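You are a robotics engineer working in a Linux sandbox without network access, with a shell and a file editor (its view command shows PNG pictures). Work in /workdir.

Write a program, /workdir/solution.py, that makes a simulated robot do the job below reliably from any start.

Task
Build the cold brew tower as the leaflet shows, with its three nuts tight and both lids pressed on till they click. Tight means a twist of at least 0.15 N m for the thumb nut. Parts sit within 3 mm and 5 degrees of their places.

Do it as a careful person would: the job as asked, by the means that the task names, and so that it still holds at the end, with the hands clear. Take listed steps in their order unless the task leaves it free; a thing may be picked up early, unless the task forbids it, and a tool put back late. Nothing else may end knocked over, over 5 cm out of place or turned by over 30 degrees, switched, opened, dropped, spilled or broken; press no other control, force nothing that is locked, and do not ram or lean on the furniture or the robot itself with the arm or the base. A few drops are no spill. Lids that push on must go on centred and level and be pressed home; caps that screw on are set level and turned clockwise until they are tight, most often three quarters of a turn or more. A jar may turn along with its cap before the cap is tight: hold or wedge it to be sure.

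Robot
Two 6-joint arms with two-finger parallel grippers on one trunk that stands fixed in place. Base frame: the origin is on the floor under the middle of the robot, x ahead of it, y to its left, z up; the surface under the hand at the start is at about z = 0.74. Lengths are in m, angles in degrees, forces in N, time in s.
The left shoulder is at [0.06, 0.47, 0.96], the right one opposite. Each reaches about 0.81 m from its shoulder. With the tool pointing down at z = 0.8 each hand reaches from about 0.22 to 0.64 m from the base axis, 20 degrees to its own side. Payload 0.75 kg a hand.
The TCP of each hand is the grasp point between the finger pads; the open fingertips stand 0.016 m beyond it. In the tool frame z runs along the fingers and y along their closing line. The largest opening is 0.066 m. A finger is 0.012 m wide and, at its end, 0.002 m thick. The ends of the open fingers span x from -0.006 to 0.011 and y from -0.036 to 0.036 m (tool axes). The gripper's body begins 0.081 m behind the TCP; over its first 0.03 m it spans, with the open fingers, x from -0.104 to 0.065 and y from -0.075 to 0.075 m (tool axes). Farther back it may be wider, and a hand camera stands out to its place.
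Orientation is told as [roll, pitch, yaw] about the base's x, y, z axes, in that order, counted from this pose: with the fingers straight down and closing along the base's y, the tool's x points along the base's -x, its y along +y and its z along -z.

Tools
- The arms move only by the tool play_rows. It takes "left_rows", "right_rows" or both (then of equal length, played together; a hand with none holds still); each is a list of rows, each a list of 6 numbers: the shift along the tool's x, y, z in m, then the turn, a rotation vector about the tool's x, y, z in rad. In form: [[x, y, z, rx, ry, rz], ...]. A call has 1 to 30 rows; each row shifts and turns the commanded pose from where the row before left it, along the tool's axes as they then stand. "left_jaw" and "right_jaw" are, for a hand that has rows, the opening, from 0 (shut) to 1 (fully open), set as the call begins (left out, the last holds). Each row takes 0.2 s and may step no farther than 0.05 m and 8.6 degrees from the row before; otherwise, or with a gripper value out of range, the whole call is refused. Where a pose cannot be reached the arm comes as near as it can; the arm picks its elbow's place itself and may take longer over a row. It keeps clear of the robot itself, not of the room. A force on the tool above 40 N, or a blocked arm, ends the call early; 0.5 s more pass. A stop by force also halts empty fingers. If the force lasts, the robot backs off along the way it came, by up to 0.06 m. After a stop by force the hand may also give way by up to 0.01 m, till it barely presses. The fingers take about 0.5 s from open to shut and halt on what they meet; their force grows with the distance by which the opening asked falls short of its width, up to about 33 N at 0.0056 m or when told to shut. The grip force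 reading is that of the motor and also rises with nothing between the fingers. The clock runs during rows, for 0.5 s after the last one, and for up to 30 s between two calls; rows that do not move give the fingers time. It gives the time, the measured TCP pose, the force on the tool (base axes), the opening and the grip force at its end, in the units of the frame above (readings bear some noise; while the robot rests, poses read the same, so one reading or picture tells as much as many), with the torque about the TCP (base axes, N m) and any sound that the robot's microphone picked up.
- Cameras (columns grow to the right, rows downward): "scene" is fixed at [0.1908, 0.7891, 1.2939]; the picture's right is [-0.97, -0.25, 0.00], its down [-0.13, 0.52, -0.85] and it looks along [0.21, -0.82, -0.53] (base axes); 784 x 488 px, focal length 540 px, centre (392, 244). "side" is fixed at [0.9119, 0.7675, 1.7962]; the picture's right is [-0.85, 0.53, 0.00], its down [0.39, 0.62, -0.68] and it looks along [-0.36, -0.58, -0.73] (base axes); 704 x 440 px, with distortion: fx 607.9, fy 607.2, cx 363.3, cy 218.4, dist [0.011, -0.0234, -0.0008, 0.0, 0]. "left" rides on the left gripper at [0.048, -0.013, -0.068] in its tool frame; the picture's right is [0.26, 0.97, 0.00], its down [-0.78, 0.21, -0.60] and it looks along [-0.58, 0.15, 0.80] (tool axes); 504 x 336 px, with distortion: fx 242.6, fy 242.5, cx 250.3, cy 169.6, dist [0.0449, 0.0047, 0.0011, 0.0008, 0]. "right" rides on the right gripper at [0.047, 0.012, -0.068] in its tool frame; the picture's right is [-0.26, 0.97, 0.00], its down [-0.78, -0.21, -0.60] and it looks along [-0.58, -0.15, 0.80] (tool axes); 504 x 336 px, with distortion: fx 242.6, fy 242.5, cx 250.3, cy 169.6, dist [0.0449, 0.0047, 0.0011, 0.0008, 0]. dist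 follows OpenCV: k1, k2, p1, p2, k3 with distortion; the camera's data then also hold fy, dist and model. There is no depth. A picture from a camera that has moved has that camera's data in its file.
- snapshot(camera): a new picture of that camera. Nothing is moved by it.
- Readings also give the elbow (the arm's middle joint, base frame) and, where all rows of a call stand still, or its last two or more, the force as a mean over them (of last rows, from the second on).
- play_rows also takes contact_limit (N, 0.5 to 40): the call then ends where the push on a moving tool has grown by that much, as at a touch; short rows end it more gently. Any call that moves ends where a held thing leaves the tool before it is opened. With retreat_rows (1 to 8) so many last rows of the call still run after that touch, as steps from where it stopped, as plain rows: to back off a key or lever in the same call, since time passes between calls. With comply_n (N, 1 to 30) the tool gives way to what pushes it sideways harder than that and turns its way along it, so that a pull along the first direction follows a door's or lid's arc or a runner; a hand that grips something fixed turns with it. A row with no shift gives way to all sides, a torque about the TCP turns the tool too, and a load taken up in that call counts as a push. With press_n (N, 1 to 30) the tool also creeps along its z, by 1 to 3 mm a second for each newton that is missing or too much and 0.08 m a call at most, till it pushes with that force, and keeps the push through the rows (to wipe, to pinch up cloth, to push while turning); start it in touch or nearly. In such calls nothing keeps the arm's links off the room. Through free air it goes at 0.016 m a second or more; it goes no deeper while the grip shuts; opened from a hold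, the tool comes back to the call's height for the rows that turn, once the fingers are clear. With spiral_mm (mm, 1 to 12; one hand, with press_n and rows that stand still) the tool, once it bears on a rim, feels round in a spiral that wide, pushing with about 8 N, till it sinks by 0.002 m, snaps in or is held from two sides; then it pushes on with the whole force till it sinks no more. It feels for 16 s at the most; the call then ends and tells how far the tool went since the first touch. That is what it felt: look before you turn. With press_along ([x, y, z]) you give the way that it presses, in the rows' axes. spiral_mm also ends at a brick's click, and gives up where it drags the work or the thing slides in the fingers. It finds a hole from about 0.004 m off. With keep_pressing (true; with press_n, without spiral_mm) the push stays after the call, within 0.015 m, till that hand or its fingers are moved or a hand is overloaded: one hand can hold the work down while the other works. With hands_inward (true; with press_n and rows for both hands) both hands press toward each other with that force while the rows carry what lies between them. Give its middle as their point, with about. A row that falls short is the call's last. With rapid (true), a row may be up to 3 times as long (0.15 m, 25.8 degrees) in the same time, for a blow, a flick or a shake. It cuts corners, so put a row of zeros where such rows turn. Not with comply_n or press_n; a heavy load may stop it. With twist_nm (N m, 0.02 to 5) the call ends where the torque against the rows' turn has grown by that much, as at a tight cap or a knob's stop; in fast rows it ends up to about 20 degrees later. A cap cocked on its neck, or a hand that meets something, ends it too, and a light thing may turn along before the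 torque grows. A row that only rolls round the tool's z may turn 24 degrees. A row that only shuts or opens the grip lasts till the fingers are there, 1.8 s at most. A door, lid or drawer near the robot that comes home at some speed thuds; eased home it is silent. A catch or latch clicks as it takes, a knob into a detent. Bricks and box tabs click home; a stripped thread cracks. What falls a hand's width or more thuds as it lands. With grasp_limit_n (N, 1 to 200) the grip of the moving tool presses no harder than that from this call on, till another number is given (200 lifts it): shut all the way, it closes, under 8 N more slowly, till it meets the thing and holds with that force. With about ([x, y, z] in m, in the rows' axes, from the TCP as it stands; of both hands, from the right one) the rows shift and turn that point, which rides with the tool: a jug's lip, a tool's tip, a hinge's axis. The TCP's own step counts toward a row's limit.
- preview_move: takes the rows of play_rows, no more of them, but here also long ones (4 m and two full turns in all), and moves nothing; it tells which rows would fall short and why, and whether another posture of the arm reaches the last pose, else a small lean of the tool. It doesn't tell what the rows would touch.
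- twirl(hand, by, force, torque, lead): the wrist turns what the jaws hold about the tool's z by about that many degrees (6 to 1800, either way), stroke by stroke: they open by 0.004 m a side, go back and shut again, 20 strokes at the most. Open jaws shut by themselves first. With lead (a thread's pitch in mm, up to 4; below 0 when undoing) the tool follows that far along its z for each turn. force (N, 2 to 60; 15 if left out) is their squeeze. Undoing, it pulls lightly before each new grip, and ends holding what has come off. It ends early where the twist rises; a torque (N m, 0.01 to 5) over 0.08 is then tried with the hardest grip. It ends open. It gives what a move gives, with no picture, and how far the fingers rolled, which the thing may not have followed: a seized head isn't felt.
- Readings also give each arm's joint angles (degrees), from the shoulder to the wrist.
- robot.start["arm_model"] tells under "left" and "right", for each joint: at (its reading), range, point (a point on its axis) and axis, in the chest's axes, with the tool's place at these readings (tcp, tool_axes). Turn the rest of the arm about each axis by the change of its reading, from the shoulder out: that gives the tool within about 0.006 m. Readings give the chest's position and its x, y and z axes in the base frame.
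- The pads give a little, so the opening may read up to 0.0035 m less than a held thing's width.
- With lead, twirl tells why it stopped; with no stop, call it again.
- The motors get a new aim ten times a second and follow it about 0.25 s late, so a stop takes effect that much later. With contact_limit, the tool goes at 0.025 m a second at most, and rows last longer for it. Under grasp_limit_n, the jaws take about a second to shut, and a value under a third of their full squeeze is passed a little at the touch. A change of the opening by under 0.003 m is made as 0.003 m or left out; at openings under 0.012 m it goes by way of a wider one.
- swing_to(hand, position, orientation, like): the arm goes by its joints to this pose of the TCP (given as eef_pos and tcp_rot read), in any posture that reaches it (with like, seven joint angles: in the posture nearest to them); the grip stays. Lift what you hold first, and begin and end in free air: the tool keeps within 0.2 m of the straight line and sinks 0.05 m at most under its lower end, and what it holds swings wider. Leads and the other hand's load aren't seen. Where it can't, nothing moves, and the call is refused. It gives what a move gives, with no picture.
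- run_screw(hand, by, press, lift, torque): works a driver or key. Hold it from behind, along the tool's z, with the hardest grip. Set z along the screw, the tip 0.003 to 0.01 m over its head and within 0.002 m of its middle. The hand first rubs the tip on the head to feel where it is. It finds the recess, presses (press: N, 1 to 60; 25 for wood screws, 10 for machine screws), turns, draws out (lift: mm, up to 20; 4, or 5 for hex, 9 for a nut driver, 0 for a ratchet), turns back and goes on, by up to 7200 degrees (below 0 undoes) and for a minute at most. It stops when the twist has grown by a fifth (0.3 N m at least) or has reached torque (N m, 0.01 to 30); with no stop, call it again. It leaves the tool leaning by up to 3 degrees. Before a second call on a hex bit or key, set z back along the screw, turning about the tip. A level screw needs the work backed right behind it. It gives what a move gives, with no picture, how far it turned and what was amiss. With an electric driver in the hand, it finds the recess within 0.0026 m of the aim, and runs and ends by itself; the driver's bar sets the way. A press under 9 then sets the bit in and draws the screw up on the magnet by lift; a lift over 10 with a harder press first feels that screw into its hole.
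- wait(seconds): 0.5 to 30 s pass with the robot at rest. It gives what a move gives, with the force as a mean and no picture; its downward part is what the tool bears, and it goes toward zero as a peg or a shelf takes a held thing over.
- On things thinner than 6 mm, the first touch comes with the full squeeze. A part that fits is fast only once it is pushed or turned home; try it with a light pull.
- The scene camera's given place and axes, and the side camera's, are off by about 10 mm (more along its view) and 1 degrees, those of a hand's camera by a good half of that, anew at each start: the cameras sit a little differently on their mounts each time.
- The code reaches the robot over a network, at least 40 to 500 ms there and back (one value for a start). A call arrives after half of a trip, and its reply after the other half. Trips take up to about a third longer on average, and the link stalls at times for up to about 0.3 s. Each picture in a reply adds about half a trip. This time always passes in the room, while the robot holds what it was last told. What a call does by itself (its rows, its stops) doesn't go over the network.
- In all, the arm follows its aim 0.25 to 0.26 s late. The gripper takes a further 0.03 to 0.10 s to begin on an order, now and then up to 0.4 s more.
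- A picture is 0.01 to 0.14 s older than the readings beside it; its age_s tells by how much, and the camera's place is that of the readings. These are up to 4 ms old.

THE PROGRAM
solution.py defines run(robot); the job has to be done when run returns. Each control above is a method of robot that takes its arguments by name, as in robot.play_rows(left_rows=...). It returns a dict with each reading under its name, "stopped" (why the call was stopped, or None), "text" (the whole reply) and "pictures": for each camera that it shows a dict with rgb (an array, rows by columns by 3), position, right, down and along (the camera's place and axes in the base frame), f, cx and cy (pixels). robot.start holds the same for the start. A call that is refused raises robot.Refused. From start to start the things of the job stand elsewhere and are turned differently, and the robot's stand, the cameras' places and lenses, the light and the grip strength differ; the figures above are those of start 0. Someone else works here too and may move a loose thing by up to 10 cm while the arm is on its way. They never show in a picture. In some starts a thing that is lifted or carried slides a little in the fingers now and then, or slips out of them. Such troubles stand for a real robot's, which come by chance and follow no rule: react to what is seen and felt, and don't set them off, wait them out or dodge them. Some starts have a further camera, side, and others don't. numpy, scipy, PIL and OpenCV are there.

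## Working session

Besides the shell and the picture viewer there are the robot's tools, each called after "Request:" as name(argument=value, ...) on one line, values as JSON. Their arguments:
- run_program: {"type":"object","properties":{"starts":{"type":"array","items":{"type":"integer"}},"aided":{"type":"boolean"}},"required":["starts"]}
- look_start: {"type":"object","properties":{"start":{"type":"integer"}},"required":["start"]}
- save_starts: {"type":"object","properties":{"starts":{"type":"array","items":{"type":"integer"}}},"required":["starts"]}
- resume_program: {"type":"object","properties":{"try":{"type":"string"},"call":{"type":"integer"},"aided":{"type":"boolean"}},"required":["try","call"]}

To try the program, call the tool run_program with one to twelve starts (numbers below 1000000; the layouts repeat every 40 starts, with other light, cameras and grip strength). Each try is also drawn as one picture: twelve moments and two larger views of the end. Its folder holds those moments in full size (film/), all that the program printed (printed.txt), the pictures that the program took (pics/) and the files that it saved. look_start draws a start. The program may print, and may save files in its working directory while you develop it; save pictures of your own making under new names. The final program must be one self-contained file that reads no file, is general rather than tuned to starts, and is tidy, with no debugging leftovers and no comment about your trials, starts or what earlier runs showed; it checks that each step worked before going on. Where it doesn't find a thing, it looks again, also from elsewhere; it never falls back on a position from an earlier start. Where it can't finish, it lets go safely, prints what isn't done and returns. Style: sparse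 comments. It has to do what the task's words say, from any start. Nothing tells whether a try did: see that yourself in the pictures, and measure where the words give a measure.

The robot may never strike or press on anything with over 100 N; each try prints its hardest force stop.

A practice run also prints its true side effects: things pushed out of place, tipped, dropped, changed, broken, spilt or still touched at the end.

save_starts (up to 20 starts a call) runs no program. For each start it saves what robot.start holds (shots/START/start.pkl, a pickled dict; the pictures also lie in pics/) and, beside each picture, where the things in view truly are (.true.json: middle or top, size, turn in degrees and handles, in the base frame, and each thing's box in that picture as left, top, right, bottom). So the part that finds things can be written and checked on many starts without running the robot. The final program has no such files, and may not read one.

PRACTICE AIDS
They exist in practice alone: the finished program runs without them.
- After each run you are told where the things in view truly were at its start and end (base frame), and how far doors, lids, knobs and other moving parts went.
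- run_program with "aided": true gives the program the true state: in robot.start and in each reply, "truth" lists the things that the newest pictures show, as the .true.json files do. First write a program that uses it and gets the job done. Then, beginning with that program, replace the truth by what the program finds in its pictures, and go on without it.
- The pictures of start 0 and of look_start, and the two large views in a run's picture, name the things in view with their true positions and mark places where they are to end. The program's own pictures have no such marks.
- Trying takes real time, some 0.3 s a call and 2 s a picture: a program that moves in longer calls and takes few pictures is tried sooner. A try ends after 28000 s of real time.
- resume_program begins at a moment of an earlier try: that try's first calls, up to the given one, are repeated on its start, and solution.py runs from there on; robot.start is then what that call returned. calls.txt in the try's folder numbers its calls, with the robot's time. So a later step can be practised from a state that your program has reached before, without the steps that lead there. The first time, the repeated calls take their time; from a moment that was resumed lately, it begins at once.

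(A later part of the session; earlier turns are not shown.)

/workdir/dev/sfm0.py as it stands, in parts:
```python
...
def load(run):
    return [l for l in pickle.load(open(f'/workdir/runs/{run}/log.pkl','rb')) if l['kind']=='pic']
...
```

```bash
cd /workdir; ls -la . src dev runs; cat src/a_kin.py
```

```text
.:
total 48
drwxr-xr-x  8 agent agent 4096 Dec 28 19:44 .
drwxr-xr-x 22 root  root  4096 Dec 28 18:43 ..
drwxr-xr-x  2 agent agent 4096 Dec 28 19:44 dev
drwxr-xr-x  2 agent agent 4096 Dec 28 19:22 pics
drwxr-xr-x  7 agent agent 4096 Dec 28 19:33 runs
drwxr-xr-x 42 agent agent 4096 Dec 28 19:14 shots
-rw-r--r--  1 agent agent 6556 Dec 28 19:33 solution.py
drwxr-xr-x  2 agent agent 4096 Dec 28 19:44 src
drwxr-xr-x  3 agent agent 4096 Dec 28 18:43 start0
-rw-r--r--  1 agent agent  499 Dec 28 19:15 t_geo.py
-rw-r--r--  1 agent agent  719 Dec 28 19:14 t_list.py

dev:
total 53184
drwxr-xr-x 2 agent agent     4096 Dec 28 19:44 .
drwxr-xr-x 8 agent agent     4096 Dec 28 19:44 ..
-rw-r--r-- 1 agent agent     2211 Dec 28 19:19 base.py
-rw-r--r-- 1 agent agent     1927 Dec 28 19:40 cal0.py
-rw-r--r-- 1 agent agent      709 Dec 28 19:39 chk1.py
-rw-r--r-- 1 agent agent     3508 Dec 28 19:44 design.py
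-rw-r--r-- 1 agent agent      370 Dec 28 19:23 dry.py
-rw-r--r-- 1 agent agent     2277 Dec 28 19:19 ex2.py
-rw-r--r-- 1 agent agent     2716 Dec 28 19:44 ex3.py
-rw-r--r-- 1 agent agent     2272 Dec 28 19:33 ex4.py
-rw-r--r-- 1 agent agent      673 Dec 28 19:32 fr1.py
-rw-r--r-- 1 agent agent     1699 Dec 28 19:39 fr2.py
-rw-r--r-- 1 agent agent     2073 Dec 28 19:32 kin.py
-rwxr-xr-x 1 agent agent       53 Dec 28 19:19 mk.sh
-rw-r--r-- 1 agent agent     1125 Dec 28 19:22 mont.py
-rw-r--r-- 1 agent agent     1003 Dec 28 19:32 plot.py
-rw-r--r-- 1 agent agent     1236 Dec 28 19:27 sfm0.py
-rw-r--r-- 1 agent agent     1199 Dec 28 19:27 sfm1.py
-rw-r--r-- 1 agent agent     2231 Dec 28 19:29 sfm2.py
-rw-r--r-- 1 agent agent    32891 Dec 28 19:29 sfm2_005_start0.pkl
-rw-r--r-- 1 agent agent     3189 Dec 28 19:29 sfm3.py
-rw-r--r-- 1 agent agent   295913 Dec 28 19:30 sfm3_005_start0.pkl
-rw-r--r-- 1 agent agent     1876 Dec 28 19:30 sfm4.py
-rw-r--r-- 1 agent agent    48724 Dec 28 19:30 sfm4_005_start0.pkl
-rw-r--r-- 1 agent agent     1729 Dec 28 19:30 sfm5.py
-rw-r--r-- 1 agent agent 53983237 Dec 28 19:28 sfm_005_start0.pkl

runs:
total 28
drwxr-xr-x 7 agent agent 4096 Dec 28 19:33 .
drwxr-xr-x 8 agent agent 4096 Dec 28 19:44 ..
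drwxr-xr-x 4 agent agent 4096 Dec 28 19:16 003_start0
drwxr-xr-x 4 agent agent 4096 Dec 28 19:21 004_start0
drwxr-xr-x 4 agent agent 4096 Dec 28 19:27 005_start0
drwxr-xr-x 4 agent agent 4096 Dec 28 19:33 006_start0
drwxr-xr-x 4 agent agent 4096 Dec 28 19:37 007_start0

src:
total 16
drwxr-xr-x 2 agent agent 4096 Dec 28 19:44 .
drwxr-xr-x 8 agent agent 4096 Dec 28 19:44 ..
-rw-r--r-- 1 agent agent 4942 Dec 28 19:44 a_kin.py
"""Builds the cold brew tower with two arms, guided by the hand cameras."""
import itertools

import cv2
import numpy as np
from scipy.optimize import least_squares
from scipy.spatial.transform import Rotation

MM = 0.001
DEG = np.pi / 180
UP = np.array([0.0, 0.0, 1.0])
TABLE, TRAY = 0.74, 0.745


class Trouble(Exception):
    pass


# ---------------------------------------------------------------- kinematics

SHOULDER = {"left": np.array([0.06, 0.47, 0.96]), "right": np.array([0.06, -0.47, 0.96])}
SENSE = {"left": np.array([-1, 1, 1, -1, 1, -1.0]), "right": np.ones(6)}
UPPER_ARM, FOREARM, HAND = np.array([0.05955, 0.0, 0.3]), 0.3, 0.19974
LOWEST = np.radians([-120, -98, 22, -165, -100, -168])
HIGHEST = np.radians([120, 67, 165, 165, 121, 168])
DOWN = np.diag([-1.0, 1.0, -1.0])


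def norm(v):
    return np.linalg.norm(v, axis=-1)


def unit(v):
    return v / norm(v)[..., None]


def turn(axis, angle):
    c, s = np.cos(angle), np.sin(angle)
    i, j = (axis + 1) % 3, (axis + 2) % 3
    m = np.zeros(np.shape(angle) + (3, 3))
    m[..., axis, axis] = 1
    m[..., i, i], m[..., j, j], m[..., j, i], m[..., i, j] = c, c, s, -s
    return m


def from_rotvec(v):
    return Rotation.from_rotvec(v).as_matrix()


def to_rotvec(m):
    return Rotation.from_matrix(m).as_rotvec()


def frame(rotation=None, position=(0, 0, 0)):
    rotation = np.eye(3) if rotation is None else rotation
    t = np.zeros(np.broadcast_shapes(rotation.shape[:-2], np.shape(position)[:-1]) + (4, 4))
    t[..., :3, :3], t[..., :3, 3], t[..., 3, 3] = rotation, position, 1
    return t


def inverse(t):
    return np.linalg.inv(t)


def carry(t, points):
    return np.asarray(points) @ np.swapaxes(t[..., :3, :3], -1, -2) + (
        t[..., None, :3, 3] if t.ndim > 2 else t[:3, 3])


def shifted(t, shift):
    return frame(t[..., :3, :3], t[..., :3, 3] + shift)


def heading(angle):
    return np.array([np.cos(angle), np.sin(angle), 0.0])


def bearing(v):
    return np.arctan2(v[1], v[0])


def wrap(angle, period=2 * np.pi):
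    return (angle + period / 2) % period - period / 2


def aim(azimuth, tilt, roll=0.0):
    """Tool axes with the fingers leaning by tilt from straight down towards azimuth."""
    return turn(2, azimuth) @ turn(1, -tilt) @ DOWN @ turn(2, roll)


def links(hand, q):
    """The tool's pose, a point on each joint's axis, and the axes."""
    q = np.asarray(q)
    waist = turn(2, q[..., 0])
    upper = waist @ turn(1, q[..., 1])
    fore = upper @ turn(1, q[..., 2])
    rolled = fore @ turn(2, q[..., 3])
    tool = rolled @ turn(1, q[..., 4]) @ turn(2, q[..., 5])
    elbow = SHOULDER[hand] + upper @ UPPER_ARM
    wrist = elbow + FOREARM * fore[..., 2]
    shoulder = SHOULDER[hand] + 0 * elbow
    points = np.stack([shoulder, shoulder, elbow, wrist, wrist, wrist], -2)
    axes = np.stack([waist[..., 2], waist[..., 1], waist[..., 1], fore[..., 2], rolled[..., 1], tool[..., 2]], -2)
    return frame(tool, wrist + HAND * tool[..., 2]), points, axes


def forward(hand, q):
    return links(hand, q)[0]


def jacobian(hand, q, point=None):
    pose, points, axes = links(hand, q)
    point = pose[:3, 3] if point is None else point
    return np.hstack([np.cross(axes, point - points), axes]).T


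def joints(hand, pose, like=None):
    """Elbow-up joint angles for a pose, the wrist as near to like as it gets; None out of reach."""
    r = pose[:3, :3]
    w = pose[:3, 3] - HAND * r[:, 2] - SHOULDER[hand]
    d, upper = norm(w), norm(UPPER_ARM)
    if not 0.1 < d < upper + FOREARM:
        return None
    slope = np.arctan2(np.hypot(w[0], w[1]), w[2])
    q0 = bearing(w)
    q1 = slope - np.arccos((upper**2 + d * d - FOREARM**2) / (2 * upper * d)) - np.arctan2(UPPER_ARM[0], UPPER_ARM[2])
    q2 = slope + np.arccos((FOREARM**2 + d * d - upper**2) / (2 * FOREARM * d)) - q1
    m = (turn(2, q0) @ turn(1, q1 + q2)).T @ r
    near = 0.0 if like is None else like[3]
    q3 = near + wrap(np.arctan2(m[1, 2], m[0, 2]) - near, np.pi)
    m = turn(2, q3).T @ m
    q4 = np.arctan2(m[0, 2], m[2, 2])
    m = turn(1, q4).T @ m
    q5 = np.arctan2(m[1, 0], m[0, 0])
    return np.array([q0, q1, q2, q3, q4, q5 if like is None else like[5] + wrap(q5 - like[5])])


def gravity_torque(hand, q):
    pose, points, axes = links(hand, q)
    elbow, wrist, along = points[..., 2, :], points[..., 3, :], pose[..., :3, 2]
    masses = [(0.8, (SHOULDER[hand] + elbow) / 2, 2), (0.7, 0.39 * elbow + 0.61 * wrist, 3),
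              (0.75, wrist + 0.084 * along, 5)]
    return sum(-9.81 * mass * np.cross(axes, centre[..., None, :] - points)[..., 2] * (np.arange(6) < count)
               for mass, centre, count in masses)


def blend(start, end, count):
    """Poses evenly spaced from start (left out) to end."""
    t = np.arange(1, count + 1)[:, None] / count
    spin = to_rotvec(end[:3, :3] @ start[:3, :3].T)
    return frame(from_rotvec(t * spin) @ start[:3, :3], start[:3, 3] + t * (end[:3, 3] - start[:3, 3]))
```

```bash
cd /workdir; cat dev/base.py; cat dev/mk.sh; cat dev/mont.py; cat dev/cal0.py; cat dev/sfm0.py; cat dev/kin.py
```

```text
import time,pickle
np.set_printoptions(precision=4,suppress=True,linewidth=200)
LOG=[]
class Arm:
    def __init__(s,robot,h):
        s.r=robot;s.h=h;s.o=robot.start
        s.p=np.array(robot.start[h+'_eef_pos']);s.R=rpy(robot.start[h+'_tcp_rot']);s.q=ik(h,s.p,s.R)
    def rows(s,poses,**kw):
        rows=[]
        for p,R in poses:
            rows.append([float(x) for x in list(s.R.T@(p-s.p))+list(Rot.from_matrix(s.R.T@R).as_rotvec())]);s.p,s.R=p,R
        for i in range(0,len(rows),30):
            s.o=o=s.r.play_rows(**{s.h+'_rows':rows[i:i+30]},**kw)
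        LOG.append(dict(kind='move',h=s.h,p=s.p,R=s.R,kw=kw,o={k:v for k,v in o.items() if k!='pictures'}))
        h=s.h
        print(h[0],s.p.round(4),'err',(1000*(np.array(o[h+'_eef_pos'])-s.p)).round(1),np.degrees(Rot.from_matrix(rpy(o[h+'_tcp_rot'])@s.R.T).as_rotvec()).round(1),'F',o[h+'_wrist_force'],'q',np.delete(o[h+'_joint angles'],2),'w',o[h+'_grip_width'],'t',o['time'],o['stopped'])
        return o
    def go(s,p,R=None,step=0.04,still=0,**kw):
        p=np.array(p,float);R=s.R if R is None else R
        assert ik(s.h,p,R) is not None,('reach',p)
        rv=Rot.from_matrix(s.R.T@R).as_rotvec()
        n=max(1,int(np.ceil(max(np.linalg.norm(p-s.p)/step,np.linalg.norm(rv)/0.12))))
        poses=[(s.p+(p-s.p)*i/n,s.R@Rot.from_rotvec(rv*i/n).as_matrix()) for i in range(1,n+1)]
        return s.rows(poses+[poses[-1]]*still,**kw)
    def jgo(s,p,R,still=1,**kw):
        q0=ik(s.h,s.p,s.R,s.q);q1=ik(s.h,np.array(p,float),R,q0*0)
        assert q1 is not None,('reach',p)
        n=1
        while 1:
            P=[fk(s.h,q0+(q1-q0)*i/n) for i in range(n+1)]
            if all(np.linalg.norm(a[0]-b[0])<.04 and Rot.from_matrix(a[1].T@b[1]).magnitude()<.13 for a,b in zip(P,P[1:])) and abs(q1-q0).max()/n<.2: break
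            n+=1
        s.q=q1
        return s.rows(P[1:]+[P[-1]]*still,**kw)
    def snap(s,tag='',cam=None):
        cam=cam or s.h
        o=s.r.snapshot(camera=cam)
        LOG.append(dict(kind='pic',tag=tag,cam=cam,h=s.h,pic=o['pictures'][cam],o={k:v for k,v in s.o.items() if k!='pictures'},truth=o.get('truth')))
        return o['pictures'][cam]
def dump():
    pickle.dump(LOG,open('log.pkl','wb'))
#!/bin/sh
cd /workdir/dev; cat "$@" > ../solution.py
import pickle,sys,cv2,numpy as np
def mont(ims,cols,out,labels=None,scale=1):
    T=[]
    for i,im in enumerate(ims):
        im=cv2.resize(im,None,fx=scale,fy=scale,interpolation=cv2.INTER_CUBIC) if scale!=1 else im.copy()
        if labels: cv2.putText(im,str(labels[i]),(4,16),0,.55,(0,255,255),1,cv2.LINE_AA)
        T.append(im)
    H=max(t.shape[0] for t in T);W=max(t.shape[1] for t in T)
    T=[cv2.copyMakeBorder(t,0,H-t.shape[0]+2,0,W-t.shape[1]+2,0) for t in T]
    while len(T)%cols: T.append(T[0]*0)
    cv2.imwrite(out,np.vstack([np.hstack(T[i:i+cols]) for i in range(0,len(T),cols)]))
def gam(im,g=.6): return (255*(im/255.)**g).astype(np.uint8)
if __name__=='__main__':
    run,idx,cols,scale=sys.argv[1],eval(sys.argv[2]),int(sys.argv[3]),float(sys.argv[4])
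    g=float(sys.argv[5]) if len(sys.argv)>5 else 1
    P=[l for l in pickle.load(open(f'/workdir/runs/{run}/log.pkl','rb')) if l['kind']=='pic']
    mont([gam(P[i]['pic']['rgb'][::-1,::-1,::-1] if P[i]['cam'] in('left','right') else P[i]['pic']['rgb'][:,:,::-1],g) for i in idx],cols,'/workdir/pics/m.png',[f"{i} {P[i]['tag']}" for i in idx],scale)
from sfm0 import *
from mont import *
CAL={'left':([0.081,0.315,-0.362,1.411,2.222,2.357],[0.875,0.639,4.762],[-0.302,-0.41,0]),'right':([-0.006,0.24,-0.433,1.399,-0.465,-4.615],[-9.191,7.729,4.954],[0.379,-0.702,0])}
mount=pickle.load(open('sfm2_005_start0.pkl','rb'))[4]
def tool(o,h):
    q=ik(h,np.array(o[h+'_eef_pos']),rpy(o[h+'_tcp_rot']),readq(o,h));return fk(h,q+np.radians(CAL[h][0]))
def cam(p):
    h=p['cam'];t,R=tool(p['o'],h)
    return R@Rot.from_rotvec(np.radians(CAL[h][2])).as_matrix()@mount[h][1],t+R@(mount[h][0]+np.array(CAL[h][1])/1000)
def rect(p,o,eu,ev,ur,vr,S=4,g=.5,step=10):
    u=np.arange(ur[0],ur[1],1/S)/1000;v=np.arange(vr[0],vr[1],1/S)/1000;U,V=np.meshgrid(u,v)
    uv=project(p['pic'],*cam(p),o+U[...,None]*eu+V[...,None]*ev).astype(np.float32)
    im=gam(cv2.remap(p['pic']['rgb'][:,:,::-1],uv[...,0],uv[...,1],cv2.INTER_CUBIC),g);ov=im.copy()
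    for a in range(-300,301,step):
        c=(0,0,255) if a==0 else (0,255,255)
        x=int((a-ur[0])*S);y=int((a-vr[0])*S)
        cv2.line(ov,(x,0),(x,im.shape[0]),c);cv2.line(ov,(0,y),(im.shape[1],y),c)
    im=cv2.addWeighted(im,.75,ov,.25,0)
    for a in range(-300,301,2*step):
        x=int((a-ur[0])*S);y=int((a-vr[0])*S)
        cv2.putText(im,str(a),(x-10,im.shape[0]-4),0,.4,(0,255,0));cv2.putText(im,str(a),(0,y+4),0,.4,(0,255,0))
    return im
if __name__=='__main__':
    L=pickle.load(open('../runs/004_start0/log.pkl','rb'));o=None;P=[]
    for l in L:
        if l['kind']=='move': o=l['o']
        else: l['o']=o;P.append(l)
    ims=[]
    t,R=tool(P[1]['o'],'left');ims.append(rect(P[1],t,R[:,0],R[:,2],(-120,90),(-230,25),3))
    t,R=tool(P[0]['o'],'left');ims.append(rect(P[0],t-R[:,1]*.04,R[:,0],R[:,2],(-60,60),(-130,25),4.5))
    t,R=tool(P[5]['o'],'left');ims.append(rect(P[5],t,R[:,1],R[:,2],(-90,90),(-150,25),4))
    cv2.imwrite('../pics/m.png',np.hstack([cv2.copyMakeBorder(i,0,770-i.shape[0],0,4,0) for i in ims]))
import pickle,sys,cv2,numpy as np,itertools
from kin import *
np.set_printoptions(precision=3,suppress=True,linewidth=200)
def load(run):
    return [l for l in pickle.load(open(f'/workdir/runs/{run}/log.pkl','rb')) if l['kind']=='pic']
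def Kmat(c): return np.array([[c['f'],0,c['cx']],[0,c.get('fy',c['f']),c['cy']],[0,0,1.]])
def camR(c): 
    u,_,v=np.linalg.svd(np.array([c['right'],c['down'],c['along']]).T);return u@v
def undist(c,uv): return cv2.undistortPoints(np.asarray(uv,float).reshape(-1,1,2),Kmat(c),np.array(c.get('dist',np.zeros(5)))).reshape(-1,2)
def project(c,R,t,X):
    P=(X-t)@R;x=P[...,0]/P[...,2];y=P[...,1]/P[...,2];k1,k2,p1,p2,_=c.get('dist',np.zeros(5));r=x*x+y*y;g=1+k1*r+k2*r*r
    return np.stack([c['f']*(x*g+2*p1*x*y+p2*(r+2*x*x))+c['cx'],c.get('fy',c['f'])*(y*g+p1*(r+2*y*y)+2*p2*x*y)+c['cy']],-1)
def fmask(P):
    m=np.percentile([p['pic']['rgb'].max(2) for p in P],90,axis=0)
    return m
if __name__=='__main__':
    P=load(sys.argv[1])
    from mont import *
    mont([fmask([p for p in P if p['cam']==h]).astype(np.uint8) for h in SH],2,'../pics/m0.png')
    C=[p for p in P if p['tag']=='cal']
    mont([p['pic']['rgb'][::-1,::-1,::-1] for p in C[::3]],7,'../pics/m.png',list(range(0,80,3)),.45)
import numpy as np
from scipy.spatial.transform import Rotation as Rot
R0=np.diag([-1.,1,-1])
def rpy(a): return Rot.from_euler('xyz',a,degrees=True).as_matrix()@R0
def to_rpy(R): return Rot.from_matrix(R@R0.T).as_euler('xyz',degrees=True)
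def Rx(a): c,s=np.cos(a),np.sin(a); return np.array([[1,0,0],[0,c,-s],[0,s,c]])
def Ry(a): c,s=np.cos(a),np.sin(a); return np.array([[c,0,s],[0,1,0],[-s,0,c]])
def Rz(a): c,s=np.cos(a),np.sin(a); return np.array([[c,-s,0],[s,c,0],[0,0,1]])
SH={'left':np.array([.06,.47,.9599]),'right':np.array([.06,-.47,.9599])}
SG={'left':np.array([-1,1,1,-1,1,-1.]),'right':np.ones(6)}
UP=np.hypot(.3,.06);BEND=np.arctan2(.06,.3);FORE=.3;HAND=.1997
def readq(o,h): return np.radians(np.delete(o[h+'_joint angles'],2))*SG[h]
def fk(h,q,full=False):
    A=Rz(q[0]);B=A@Ry(q[1]);e=SH[h]+B@[.06,0,.3];C=B@Ry(q[2]);w=e+C[:,2]*FORE
    D=C@Rz(q[3]);E=D@Ry(q[4]);R=E@Rz(q[5]);p=w+R[:,2]*HAND
    if full: return p,R,[SH[h],SH[h],e,w,w,w],[A[:,2],A[:,1],A[:,1],C[:,2],D[:,1],R[:,2]]
    return p,R
def ik(h,p,R,like=None):
    w=p-R[:,2]*HAND-SH[h];d=np.linalg.norm(w)
    if d>UP+FORE-1e-4: return None
    q0=np.arctan2(w[1],w[0]);el=np.arctan2(np.hypot(w[0],w[1]),w[2])
    a=np.arccos((UP**2+d*d-FORE**2)/(2*UP*d));b=np.arccos((FORE**2+d*d-UP**2)/(2*FORE*d))
    q1=el-a-BEND;q2=el+b-q1
    M=(Rz(q0)@Ry(q1+q2)).T@R
    q3=np.arctan2(M[1,2],M[0,2]) if np.hypot(M[0,2],M[1,2])>1e-6 else 0.
    ref=0 if like is None else like[3]
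    q3=ref+(q3-ref+np.pi/2)%np.pi-np.pi/2
    N=Rz(q3).T@M;q4=np.arctan2(N[0,2],N[2,2]);N=Ry(q4).T@N
    return np.array([q0,q1,q2,q3,q4,np.arctan2(N[1,0],N[0,0])])
def aim(az,tilt,roll=0): return Rz(np.radians(az))@Ry(-np.radians(tilt))@R0@Rz(np.radians(roll))
def radial(h,p): return np.degrees(np.arctan2(p[1]-SH[h][1],p[0]-SH[h][0]))
def grav(h,q):
    p,R,Jp,Ax=fk(h,q,True)
    ms=[(.8,(Jp[1]+Jp[2])/2,2),(.3,Jp[2]*.65+Jp[3]*.35,3),(.4,Jp[2]*.2+Jp[3]*.8,4),(.2,Jp[3]+R[:,2]*.04,5),(.55,Jp[3]+R@[-.01,0,.1],6)]
    return np.array([sum(np.cross(c-Jp[j],[0,0,-9.81*m])@Ax[j] for m,c,n in ms if j<n) for j in range(6)])
```

View /workdir/start0/pics/000_scene.png

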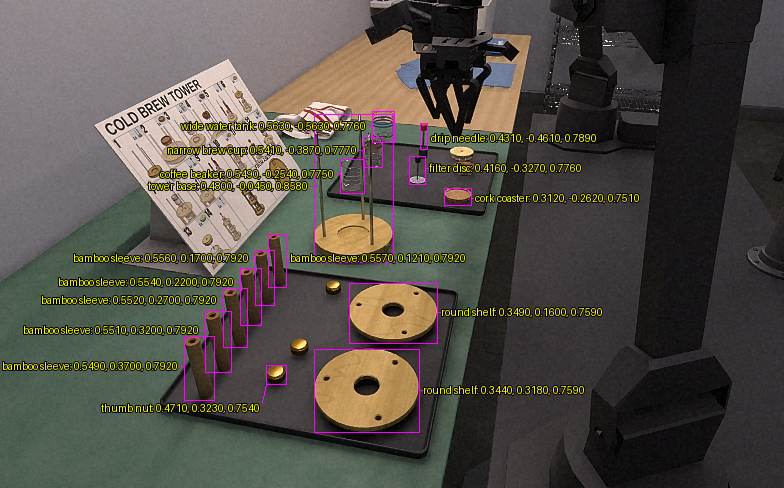

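View /workdir/start0/pics/000_side.png

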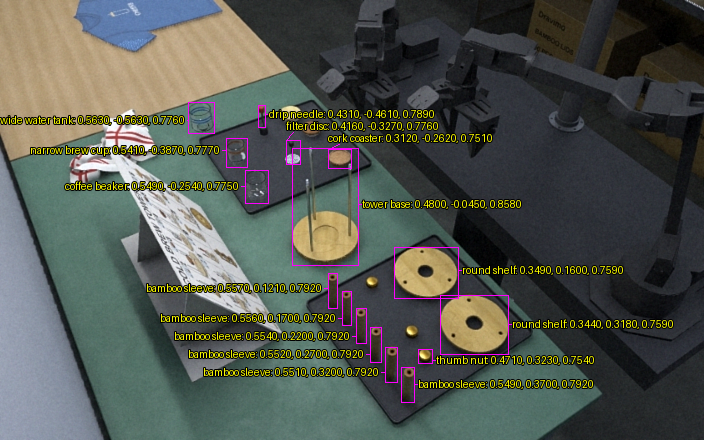

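```bash
cd /workdir; python3 - <<'E'
import pickle
P=[l for l in pickle.load(open('runs/004_start0/log.pkl','rb')) if l['kind']=='pic']
for i,p in enumerate(P): print(i,p['tag'],p['cam'],end=' | ')
E
python3 dev/mont.py 004_start0 'range(8,24)' 4 0.8 0.8; cat t_list.py; cat shots/0/pics/*scene*.true.json | head -c 3000
```

```text
0 grip_side right | 1 grip_side2 right | 2 grip_side3 right | 3 grip_front right | 4 open left | 5 grip_front2 right | 6 grip_front3 right | 7 half left | 8 grip_front4 right | 9 shut left | 10 tips right | 11 tips2 right | 12 tower right | 13 tower2 right | 14 tower3 right | 15 coaster right | 16 lid1 right | 17 lid2 right | 18 needle right | 19 filter right | 20 beaker right | 21 cup right | 22 tank right | 23 tankb right | 24 cupb right | 25 beakerb right | 26 leaf right | 27 leaf right | 28 leaf right | 29 shelf left | 30 shelf left | 31 nut left | 32 sleeve left | 33 sleeve left | 34 sleeve45 left | 35 sleeve45 left | 36 leaf left | import json,glob,sys
for s in range(40):
    th={}
    for c in ['scene','side','left','right']:
        try: d=json.load(open(f'shots/{s}/pics/000_{c}.true.json'))
        except: continue
        for t in d['things']:
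            th[(t['name'],tuple(t['centre']))]=t
    if s<3 or len(sys.argv)>1:
        print('---',s)
        for k,t in sorted(th.items()): print(t['name'],t['centre'],t['size'],t['yaw'],t['tilt'],t['foot_top_z'],{a:b for a,b in t.items() if a not in('name','centre','size','yaw','tilt','foot_top_z','box')})
    else:
        print(s,[ (k[0][:9],k[1][:2]) for k in sorted(th) if k[0] in('tower base','wide water tank','round shelf','cork coaster')], sorted(set(k[0] for k in th)) if s<6 else '')
{"time_s": 0.0, "things": [{"name": "tower base", "centre": [0.48, -0.045, 0.858], "size": [0.15, 0.15, 0.235], "yaw": 57.0, "tilt": 0, "foot_top_z": [0.74, 0.975], "box": [314, 114, 393, 262]}, {"name": "bamboo sleeve", "centre": [0.549, 0.37, 0.792], "size": [0.018, 0.017, 0.095], "yaw": 92.0, "tilt": 0, "foot_top_z": [0.745, 0.84], "box": [184, 336, 214, 400]}, {"name": "bamboo sleeve", "centre": [0.551, 0.32, 0.792], "size": [0.018, 0.017, 0.095], "yaw": 92.0, "tilt": 0, "foot_top_z": [0.745, 0.84], "box": [205, 311, 231, 372]}, {"name": "bamboo sleeve", "centre": [0.552, 0.27, 0.792], "size": [0.018, 0.017, 0.095], "yaw": 92.0, "tilt": 0, "foot_top_z": [0.745, 0.84], "box": [223, 288, 247, 347]}, {"name": "bamboo sleeve", "centre": [0.554, 0.22, 0.792], "size": [0.018, 0.017, 0.095], "yaw": 92.0, "tilt": 0, "foot_top_z": [0.745, 0.84], "box": [240, 268, 261, 325]}, {"name": "bamboo sleeve", "centre": [0.556, 0.17, 0.792], "size": [0.018, 0.017, 0.095], "yaw": 92.0, "tilt": 0, "foot_top_z": [0.745, 0.84], "box": [255, 250, 274, 305]}, {"name": "bamboo sleeve", "centre": [0.557, 0.121, 0.792], "size": [0.018, 0.017, 0.095], "yaw": 92.0, "tilt": 0, "foot_top_z": [0.745, 0.84], "box": [268, 234, 286, 287]}, {"name": "round shelf", "centre": [0.344, 0.318, 0.759], "size": [0.136, 0.136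, 0.008], "yaw": -88.0, "tilt": 0, "foot_top_z": [0.755, 0.763], "box": [314, 349, 419, 432]}, {"name": "round shelf", "centre": [0.349, 0.16, 0.759], "size": [0.136, 0.136, 0.008], "yaw": -88.0, "tilt": 0, "foot_top_z": [0.755, 0.763], "box": [349, 283, 437, 343]}, {"name": "cork coaster", "centre": [0.312, -0.262, 0.751], "size": [0.058, 0.058, 0.013], "yaw": 90.0, "tilt": 0, "foot_top_z": [0.745, 0.758], "box": [444, 188, 471, 205]}, {"name": "coffee beaker", "centre": [0.549, -0.254, 0.775], "size": [0.05, 0.05, 0.06], "yaw": 72.0, "tilt": 0, "foot_top_z": [0.745, 0.805], "box": [340, 159, 364, 193]}, {"name": "narrow brew cup", "centre": [0.541, -0.387, 0.777], "size": [0.046, 0.046, 0.064], "yaw": -105.0, "tilt": 0, "foot_top_z": [0.745, 0.809], "box": [363, 137, 382, 167]}, {"name": "filter disc", "centre": [0.416, -0.327, 0.776], "size": [0.037, 0.037, 0.062], "yaw": -153.0, "tilt": 0, "foot_top_z": [0.745, 0.806], "box": [409, 156, 425, 184]}, {"name": "wide water tank", "centre": [0.563, -0.563, 0.776], "size": [0.058, 0.058, 0.072], "yaw": -40.0, "tilt": 0, "foot_top_z": [0.74, 0.812], "box": [372, 111, 394, 142]}, {"name": "drip needle", "centre": [0.431, -0.461, 0.789], "size": [0.016, 0.016, 0.089], "yaw": 90.0, "tilt": 2, "foot_top_z": [0.745, 0.834], "box": [420, 123, 427, 149]}, {"name": "thumb nut", "centre": [0.471, 0.323, 0.754], "size": [0.025, 0.025, 0.018], "yaw": 92.0, "tilt": 0, "foot_top_z": [0.745, 0.763], "box": [266, 365, 286, 384]}]}
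```

View /workdir/pics/m.png

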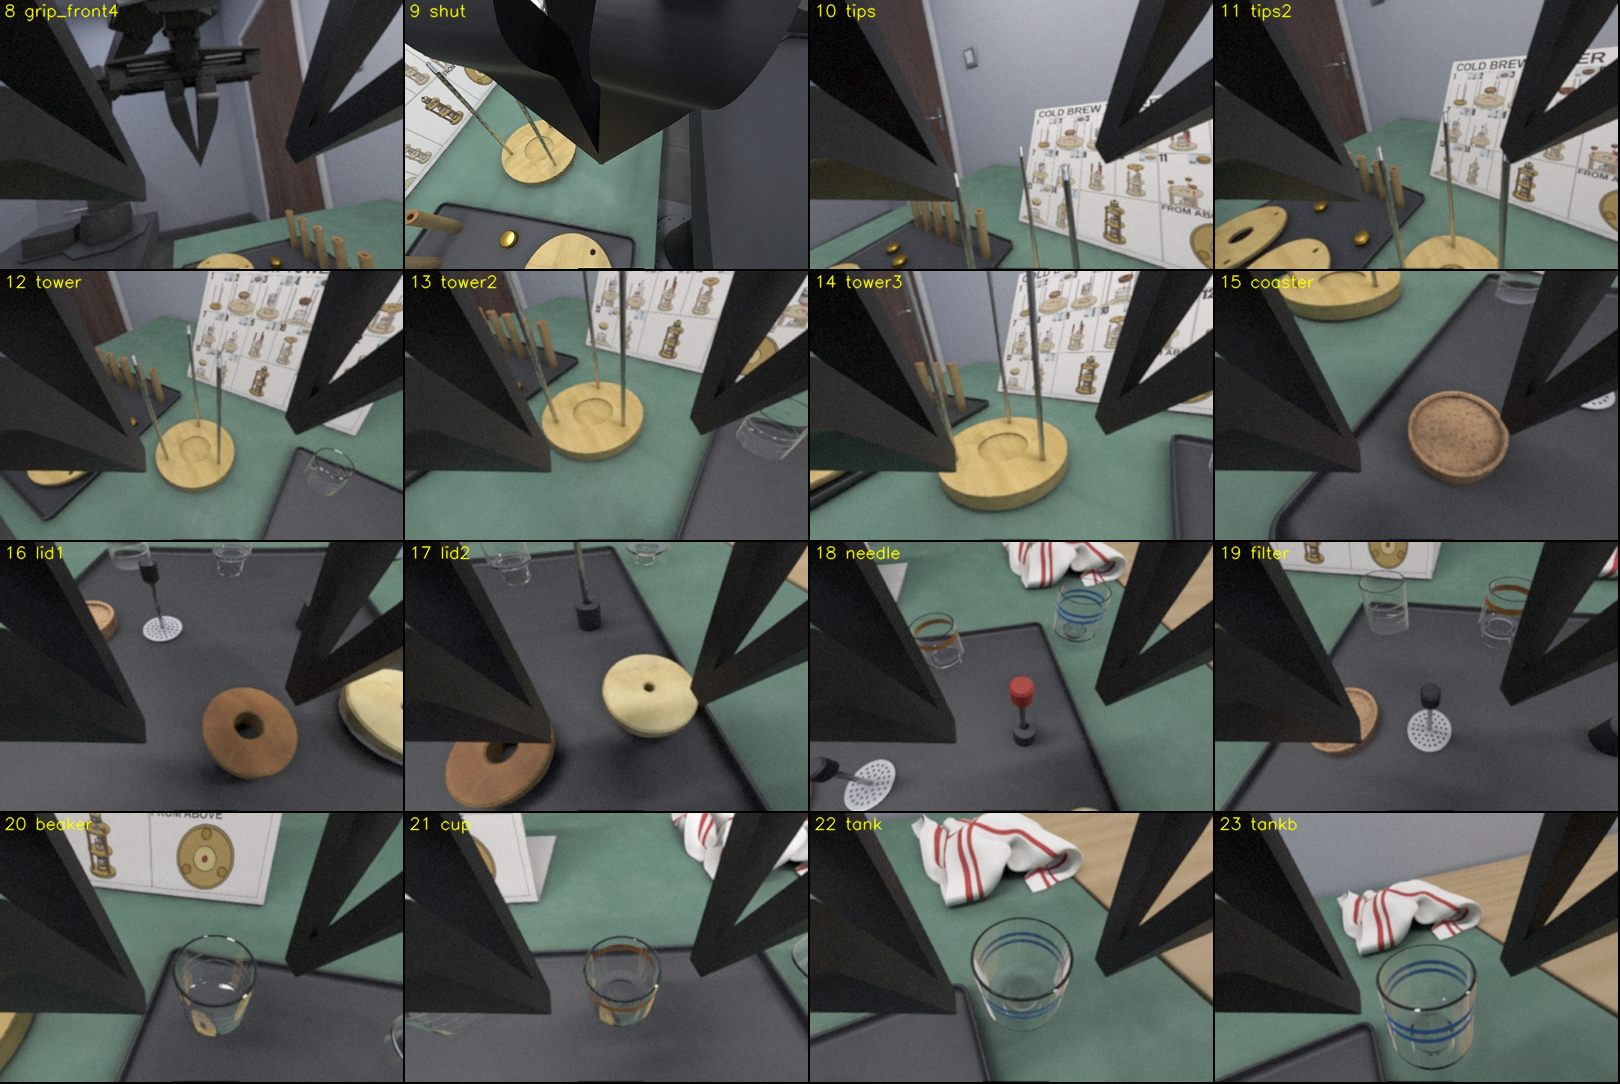

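```bash
cd /workdir; python3 dev/mont.py 004_start0 'range(24,37)' 4 0.8 0.8; ls pics; python3 t_list.py | tail -37 | cut -c1-220
```

```text
leaf.png
m.png
m0.png
m1.png
3 [('cork coas', (0.324, -0.33)), ('round she', (0.358, 0.123)), ('round she', (0.362, 0.281)), ('tower bas', (0.474, -0.136)), ('wide wate', (0.494, -0.511))] ['bamboo sleeve', 'coffee beaker', 'cork coaster', 'drip nee
4 [('cork coas', (0.344, -0.188)), ('round she', (0.355, 0.41)), ('round she', (0.36, 0.253)), ('tower bas', (0.48, 0.044)), ('wide wate', (0.45, -0.447))] ['bamboo sleeve', 'coffee beaker', 'cork coaster', 'drip needle'
5 [('cork coas', (0.332, -0.314)), ('round she', (0.358, 0.096)), ('round she', (0.358, 0.254)), ('tower bas', (0.482, -0.131)), ('wide wate', (0.533, -0.513))] ['bamboo sleeve', 'coffee beaker', 'cork coaster', 'drip ne
6 [('cork coas', (0.367, -0.158)), ('round she', (0.335, 0.252)), ('round she', (0.335, 0.41)), ('tower bas', (0.497, 0.021)), ('wide wate', (0.466, -0.456))] 
7 [('cork coas', (0.411, -0.394)), ('round she', (0.402, 0.197)), ('round she', (0.402, 0.355)), ('tower bas', (0.497, -0.025)), ('wide wate', (0.614, -0.439))] 
8 [('cork coas', (0.419, -0.087)), ('round she', (0.409, 0.47)), ('round she', (0.411, 0.312)), ('tower bas', (0.535, 0.128)), ('wide wate', (0.509, -0.222))] 
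9 [('cork coas', (0.414, -0.232)), ('round she', (0.408, 0.196)), ('round she', (0.408, 0.354)), ('tower bas', (0.5, -0.016)), ('wide wate', (0.544, -0.264))] 
10 [('cork coas', (0.369, -0.307)), ('round she', (0.34, 0.25)), ('round she', (0.345, 0.092)), ('tower bas', (0.43, -0.121)), ('wide wate', (0.399, -0.608))] 
11 [('cork coas', (0.407, -0.329)), ('round she', (0.392, 0.098)), ('round she', (0.392, 0.256)), ('tower bas', (0.449, -0.136)), ('wide wate', (0.44, -0.615))] 
12 [('cork coas', (0.303, -0.198)), ('round she', (0.36, 0.2)), ('round she', (0.362, 0.358)), ('tower bas', (0.503, -0.017)), ('wide wate', (0.583, -0.444))] 
13 [('cork coas', (0.349, -0.351)), ('round she', (0.395, 0.111)), ('round she', (0.398, 0.269)), ('tower bas', (0.481, -0.117)), ('wide wate', (0.565, -0.611))] 
14 [('cork coas', (0.361, -0.382)), ('round she', (0.358, 0.046)), ('round she', (0.358, 0.204)), ('tower bas', (0.391, -0.173)), ('wide wate', (0.461, -0.657))] 
15 [('cork coas', (0.36, -0.278)), ('round she', (0.404, 0.313)), ('round she', (0.405, 0.155)), ('tower bas', (0.506, -0.053)), ('wide wate', (0.621, -0.559))] 
16 [('cork coas', (0.343, -0.284)), ('round she', (0.34, 0.328)), ('round she', (0.35, 0.171)), ('tower bas', (0.424, -0.058)), ('wide wate', (0.569, -0.542))] 
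17 [('cork coas', (0.331, -0.218)), ('round she', (0.399, 0.22)), ('round she', (0.406, 0.378)), ('tower bas', (0.439, -0.027)), ('wide wate', (0.592, -0.397))] 
18 [('cork coas', (0.395, -0.285)), ('round she', (0.404, 0.315)), ('round she', (0.405, 0.157)), ('tower bas', (0.558, -0.072)), ('wide wate', (0.476, -0.36))] 
19 [('cork coas', (0.36, -0.167)), ('round she', (0.345, 0.278)), ('round she', (0.357, 0.436)), ('tower bas', (0.394, 0.056)), ('wide wate', (0.587, -0.437))] 
20 [('cork coas', (0.402, -0.188)), ('round she', (0.389, 0.21)), ('round she', (0.396, 0.368)), ('tower bas', (0.57, 0.004)), ('wide wate', (0.685, -0.512))] 
21 [('cork coas', (0.315, -0.28)), ('round she', (0.343, 0.323)), ('round she', (0.351, 0.165)), ('tower bas', (0.454, -0.082)), ('wide wate', (0.552, -0.553))] 
22 [('cork coas', (0.311, -0.307)), ('round she', (0.345, 0.156)), ('round she', (0.346, 0.314)), ('tower bas', (0.485, -0.068)), ('wide wate', (0.566, -0.461))] 
23 [('cork coas', (0.279, -0.226)), ('round she', (0.361, 0.234)), ('round she', (0.362, 0.392)), ('tower bas', (0.42, -0.015)), ('wide wate', (0.506, -0.408))] 
24 [('cork coas', (0.33, -0.165)), ('round she', (0.348, 0.424)), ('round she', (0.35, 0.266)), ('tower bas', (0.483, 0.032)), ('wide wate', (0.504, -0.284))] 
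25 [('cork coas', (0.367, -0.185)), ('round she', (0.408, 0.246)), ('round she', (0.408, 0.404)), ('tower bas', (0.512, 0.028)), ('wide wate', (0.506, -0.304))] 
26 [('cork coas', (0.41, -0.315)), ('round she', (0.393, 0.259)), ('round she', (0.4, 0.101)), ('tower bas', (0.475, -0.117)), ('wide wate', (0.528, -0.598))] 
27 [('cork coas', (0.331, -0.223)), ('round she', (0.339, 0.356)), ('round she', (0.348, 0.198)), ('tower bas', (0.435, -0.016)), ('wide wate', (0.479, -0.508))] 
28 [('cork coas', (0.322, -0.282)), ('round she', (0.344, 0.179)), ('round she', (0.348, 0.337)), ('tower bas', (0.467, -0.062)), ('wide wate', (0.409, -0.369))] 
29 [('cork coas', (0.292, -0.205)), ('round she', (0.339, 0.359)), ('round she', (0.347, 0.201)), ('tower bas', (0.492, 0.008)), ('wide wate', (0.453, -0.22))] 
30 [('cork coas', (0.408, -0.206)), ('round she', (0.408, 0.196)), ('round she', (0.408, 0.354)), ('tower bas', (0.479, -0.015)), ('wide wate', (0.578, -0.455))] 
31 [('cork coas', (0.3, -0.152)), ('round she', (0.345, 0.41)), ('round she', (0.349, 0.252)), ('tower bas', (0.443, 0.031)), ('wide wate', (0.486, -0.177))] 
32 [('cork coas', (0.298, -0.227)), ('round she', (0.338, 0.363)), ('round she', (0.34, 0.205)), ('tower bas', (0.514, -0.03)), ('wide wate', (0.538, -0.515))] 
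33 [('cork coas', (0.348, -0.196)), ('round she', (0.339, 0.435)), ('round she', (0.343, 0.277)), ('tower bas', (0.512, -0.019)), ('wide wate', (0.652, -0.395))] 
34 [('cork coas', (0.382, -0.132)), ('round she', (0.39, 0.413)), ('round she', (0.399, 0.255)), ('tower bas', (0.564, 0.033)), ('wide wate', (0.461, -0.271))] 
35 [('cork coas', (0.324, -0.274)), ('round she', (0.353, 0.186)), ('round she', (0.359, 0.344)), ('tower bas', (0.498, -0.026)), ('wide wate', (0.515, -0.477))] 
36 [('cork coas', (0.366, -0.353)), ('round she', (0.408, 0.046)), ('round she', (0.408, 0.204)), ('tower bas', (0.437, -0.169)), ('wide wate', (0.472, -0.662))] 
37 [('cork coas', (0.319, -0.319)), ('round she', (0.361, 0.113)), ('round she', (0.364, 0.271)), ('tower bas', (0.413, -0.142)), ('wide wate', (0.567, -0.542))] 
38 [('cork coas', (0.378, -0.264)), ('round she', (0.408, 0.146)), ('round she', (0.408, 0.304)), ('tower bas', (0.469, -0.084)), ('wide wate', (0.627, -0.494))] 
39 [('cork coas', (0.359, -0.226)), ('round she', (0.408, 0.196)), ('round she', (0.408, 0.354)), ('tower bas', (0.418, -0.042)), ('wide wate', (0.637, -0.439))] 
```

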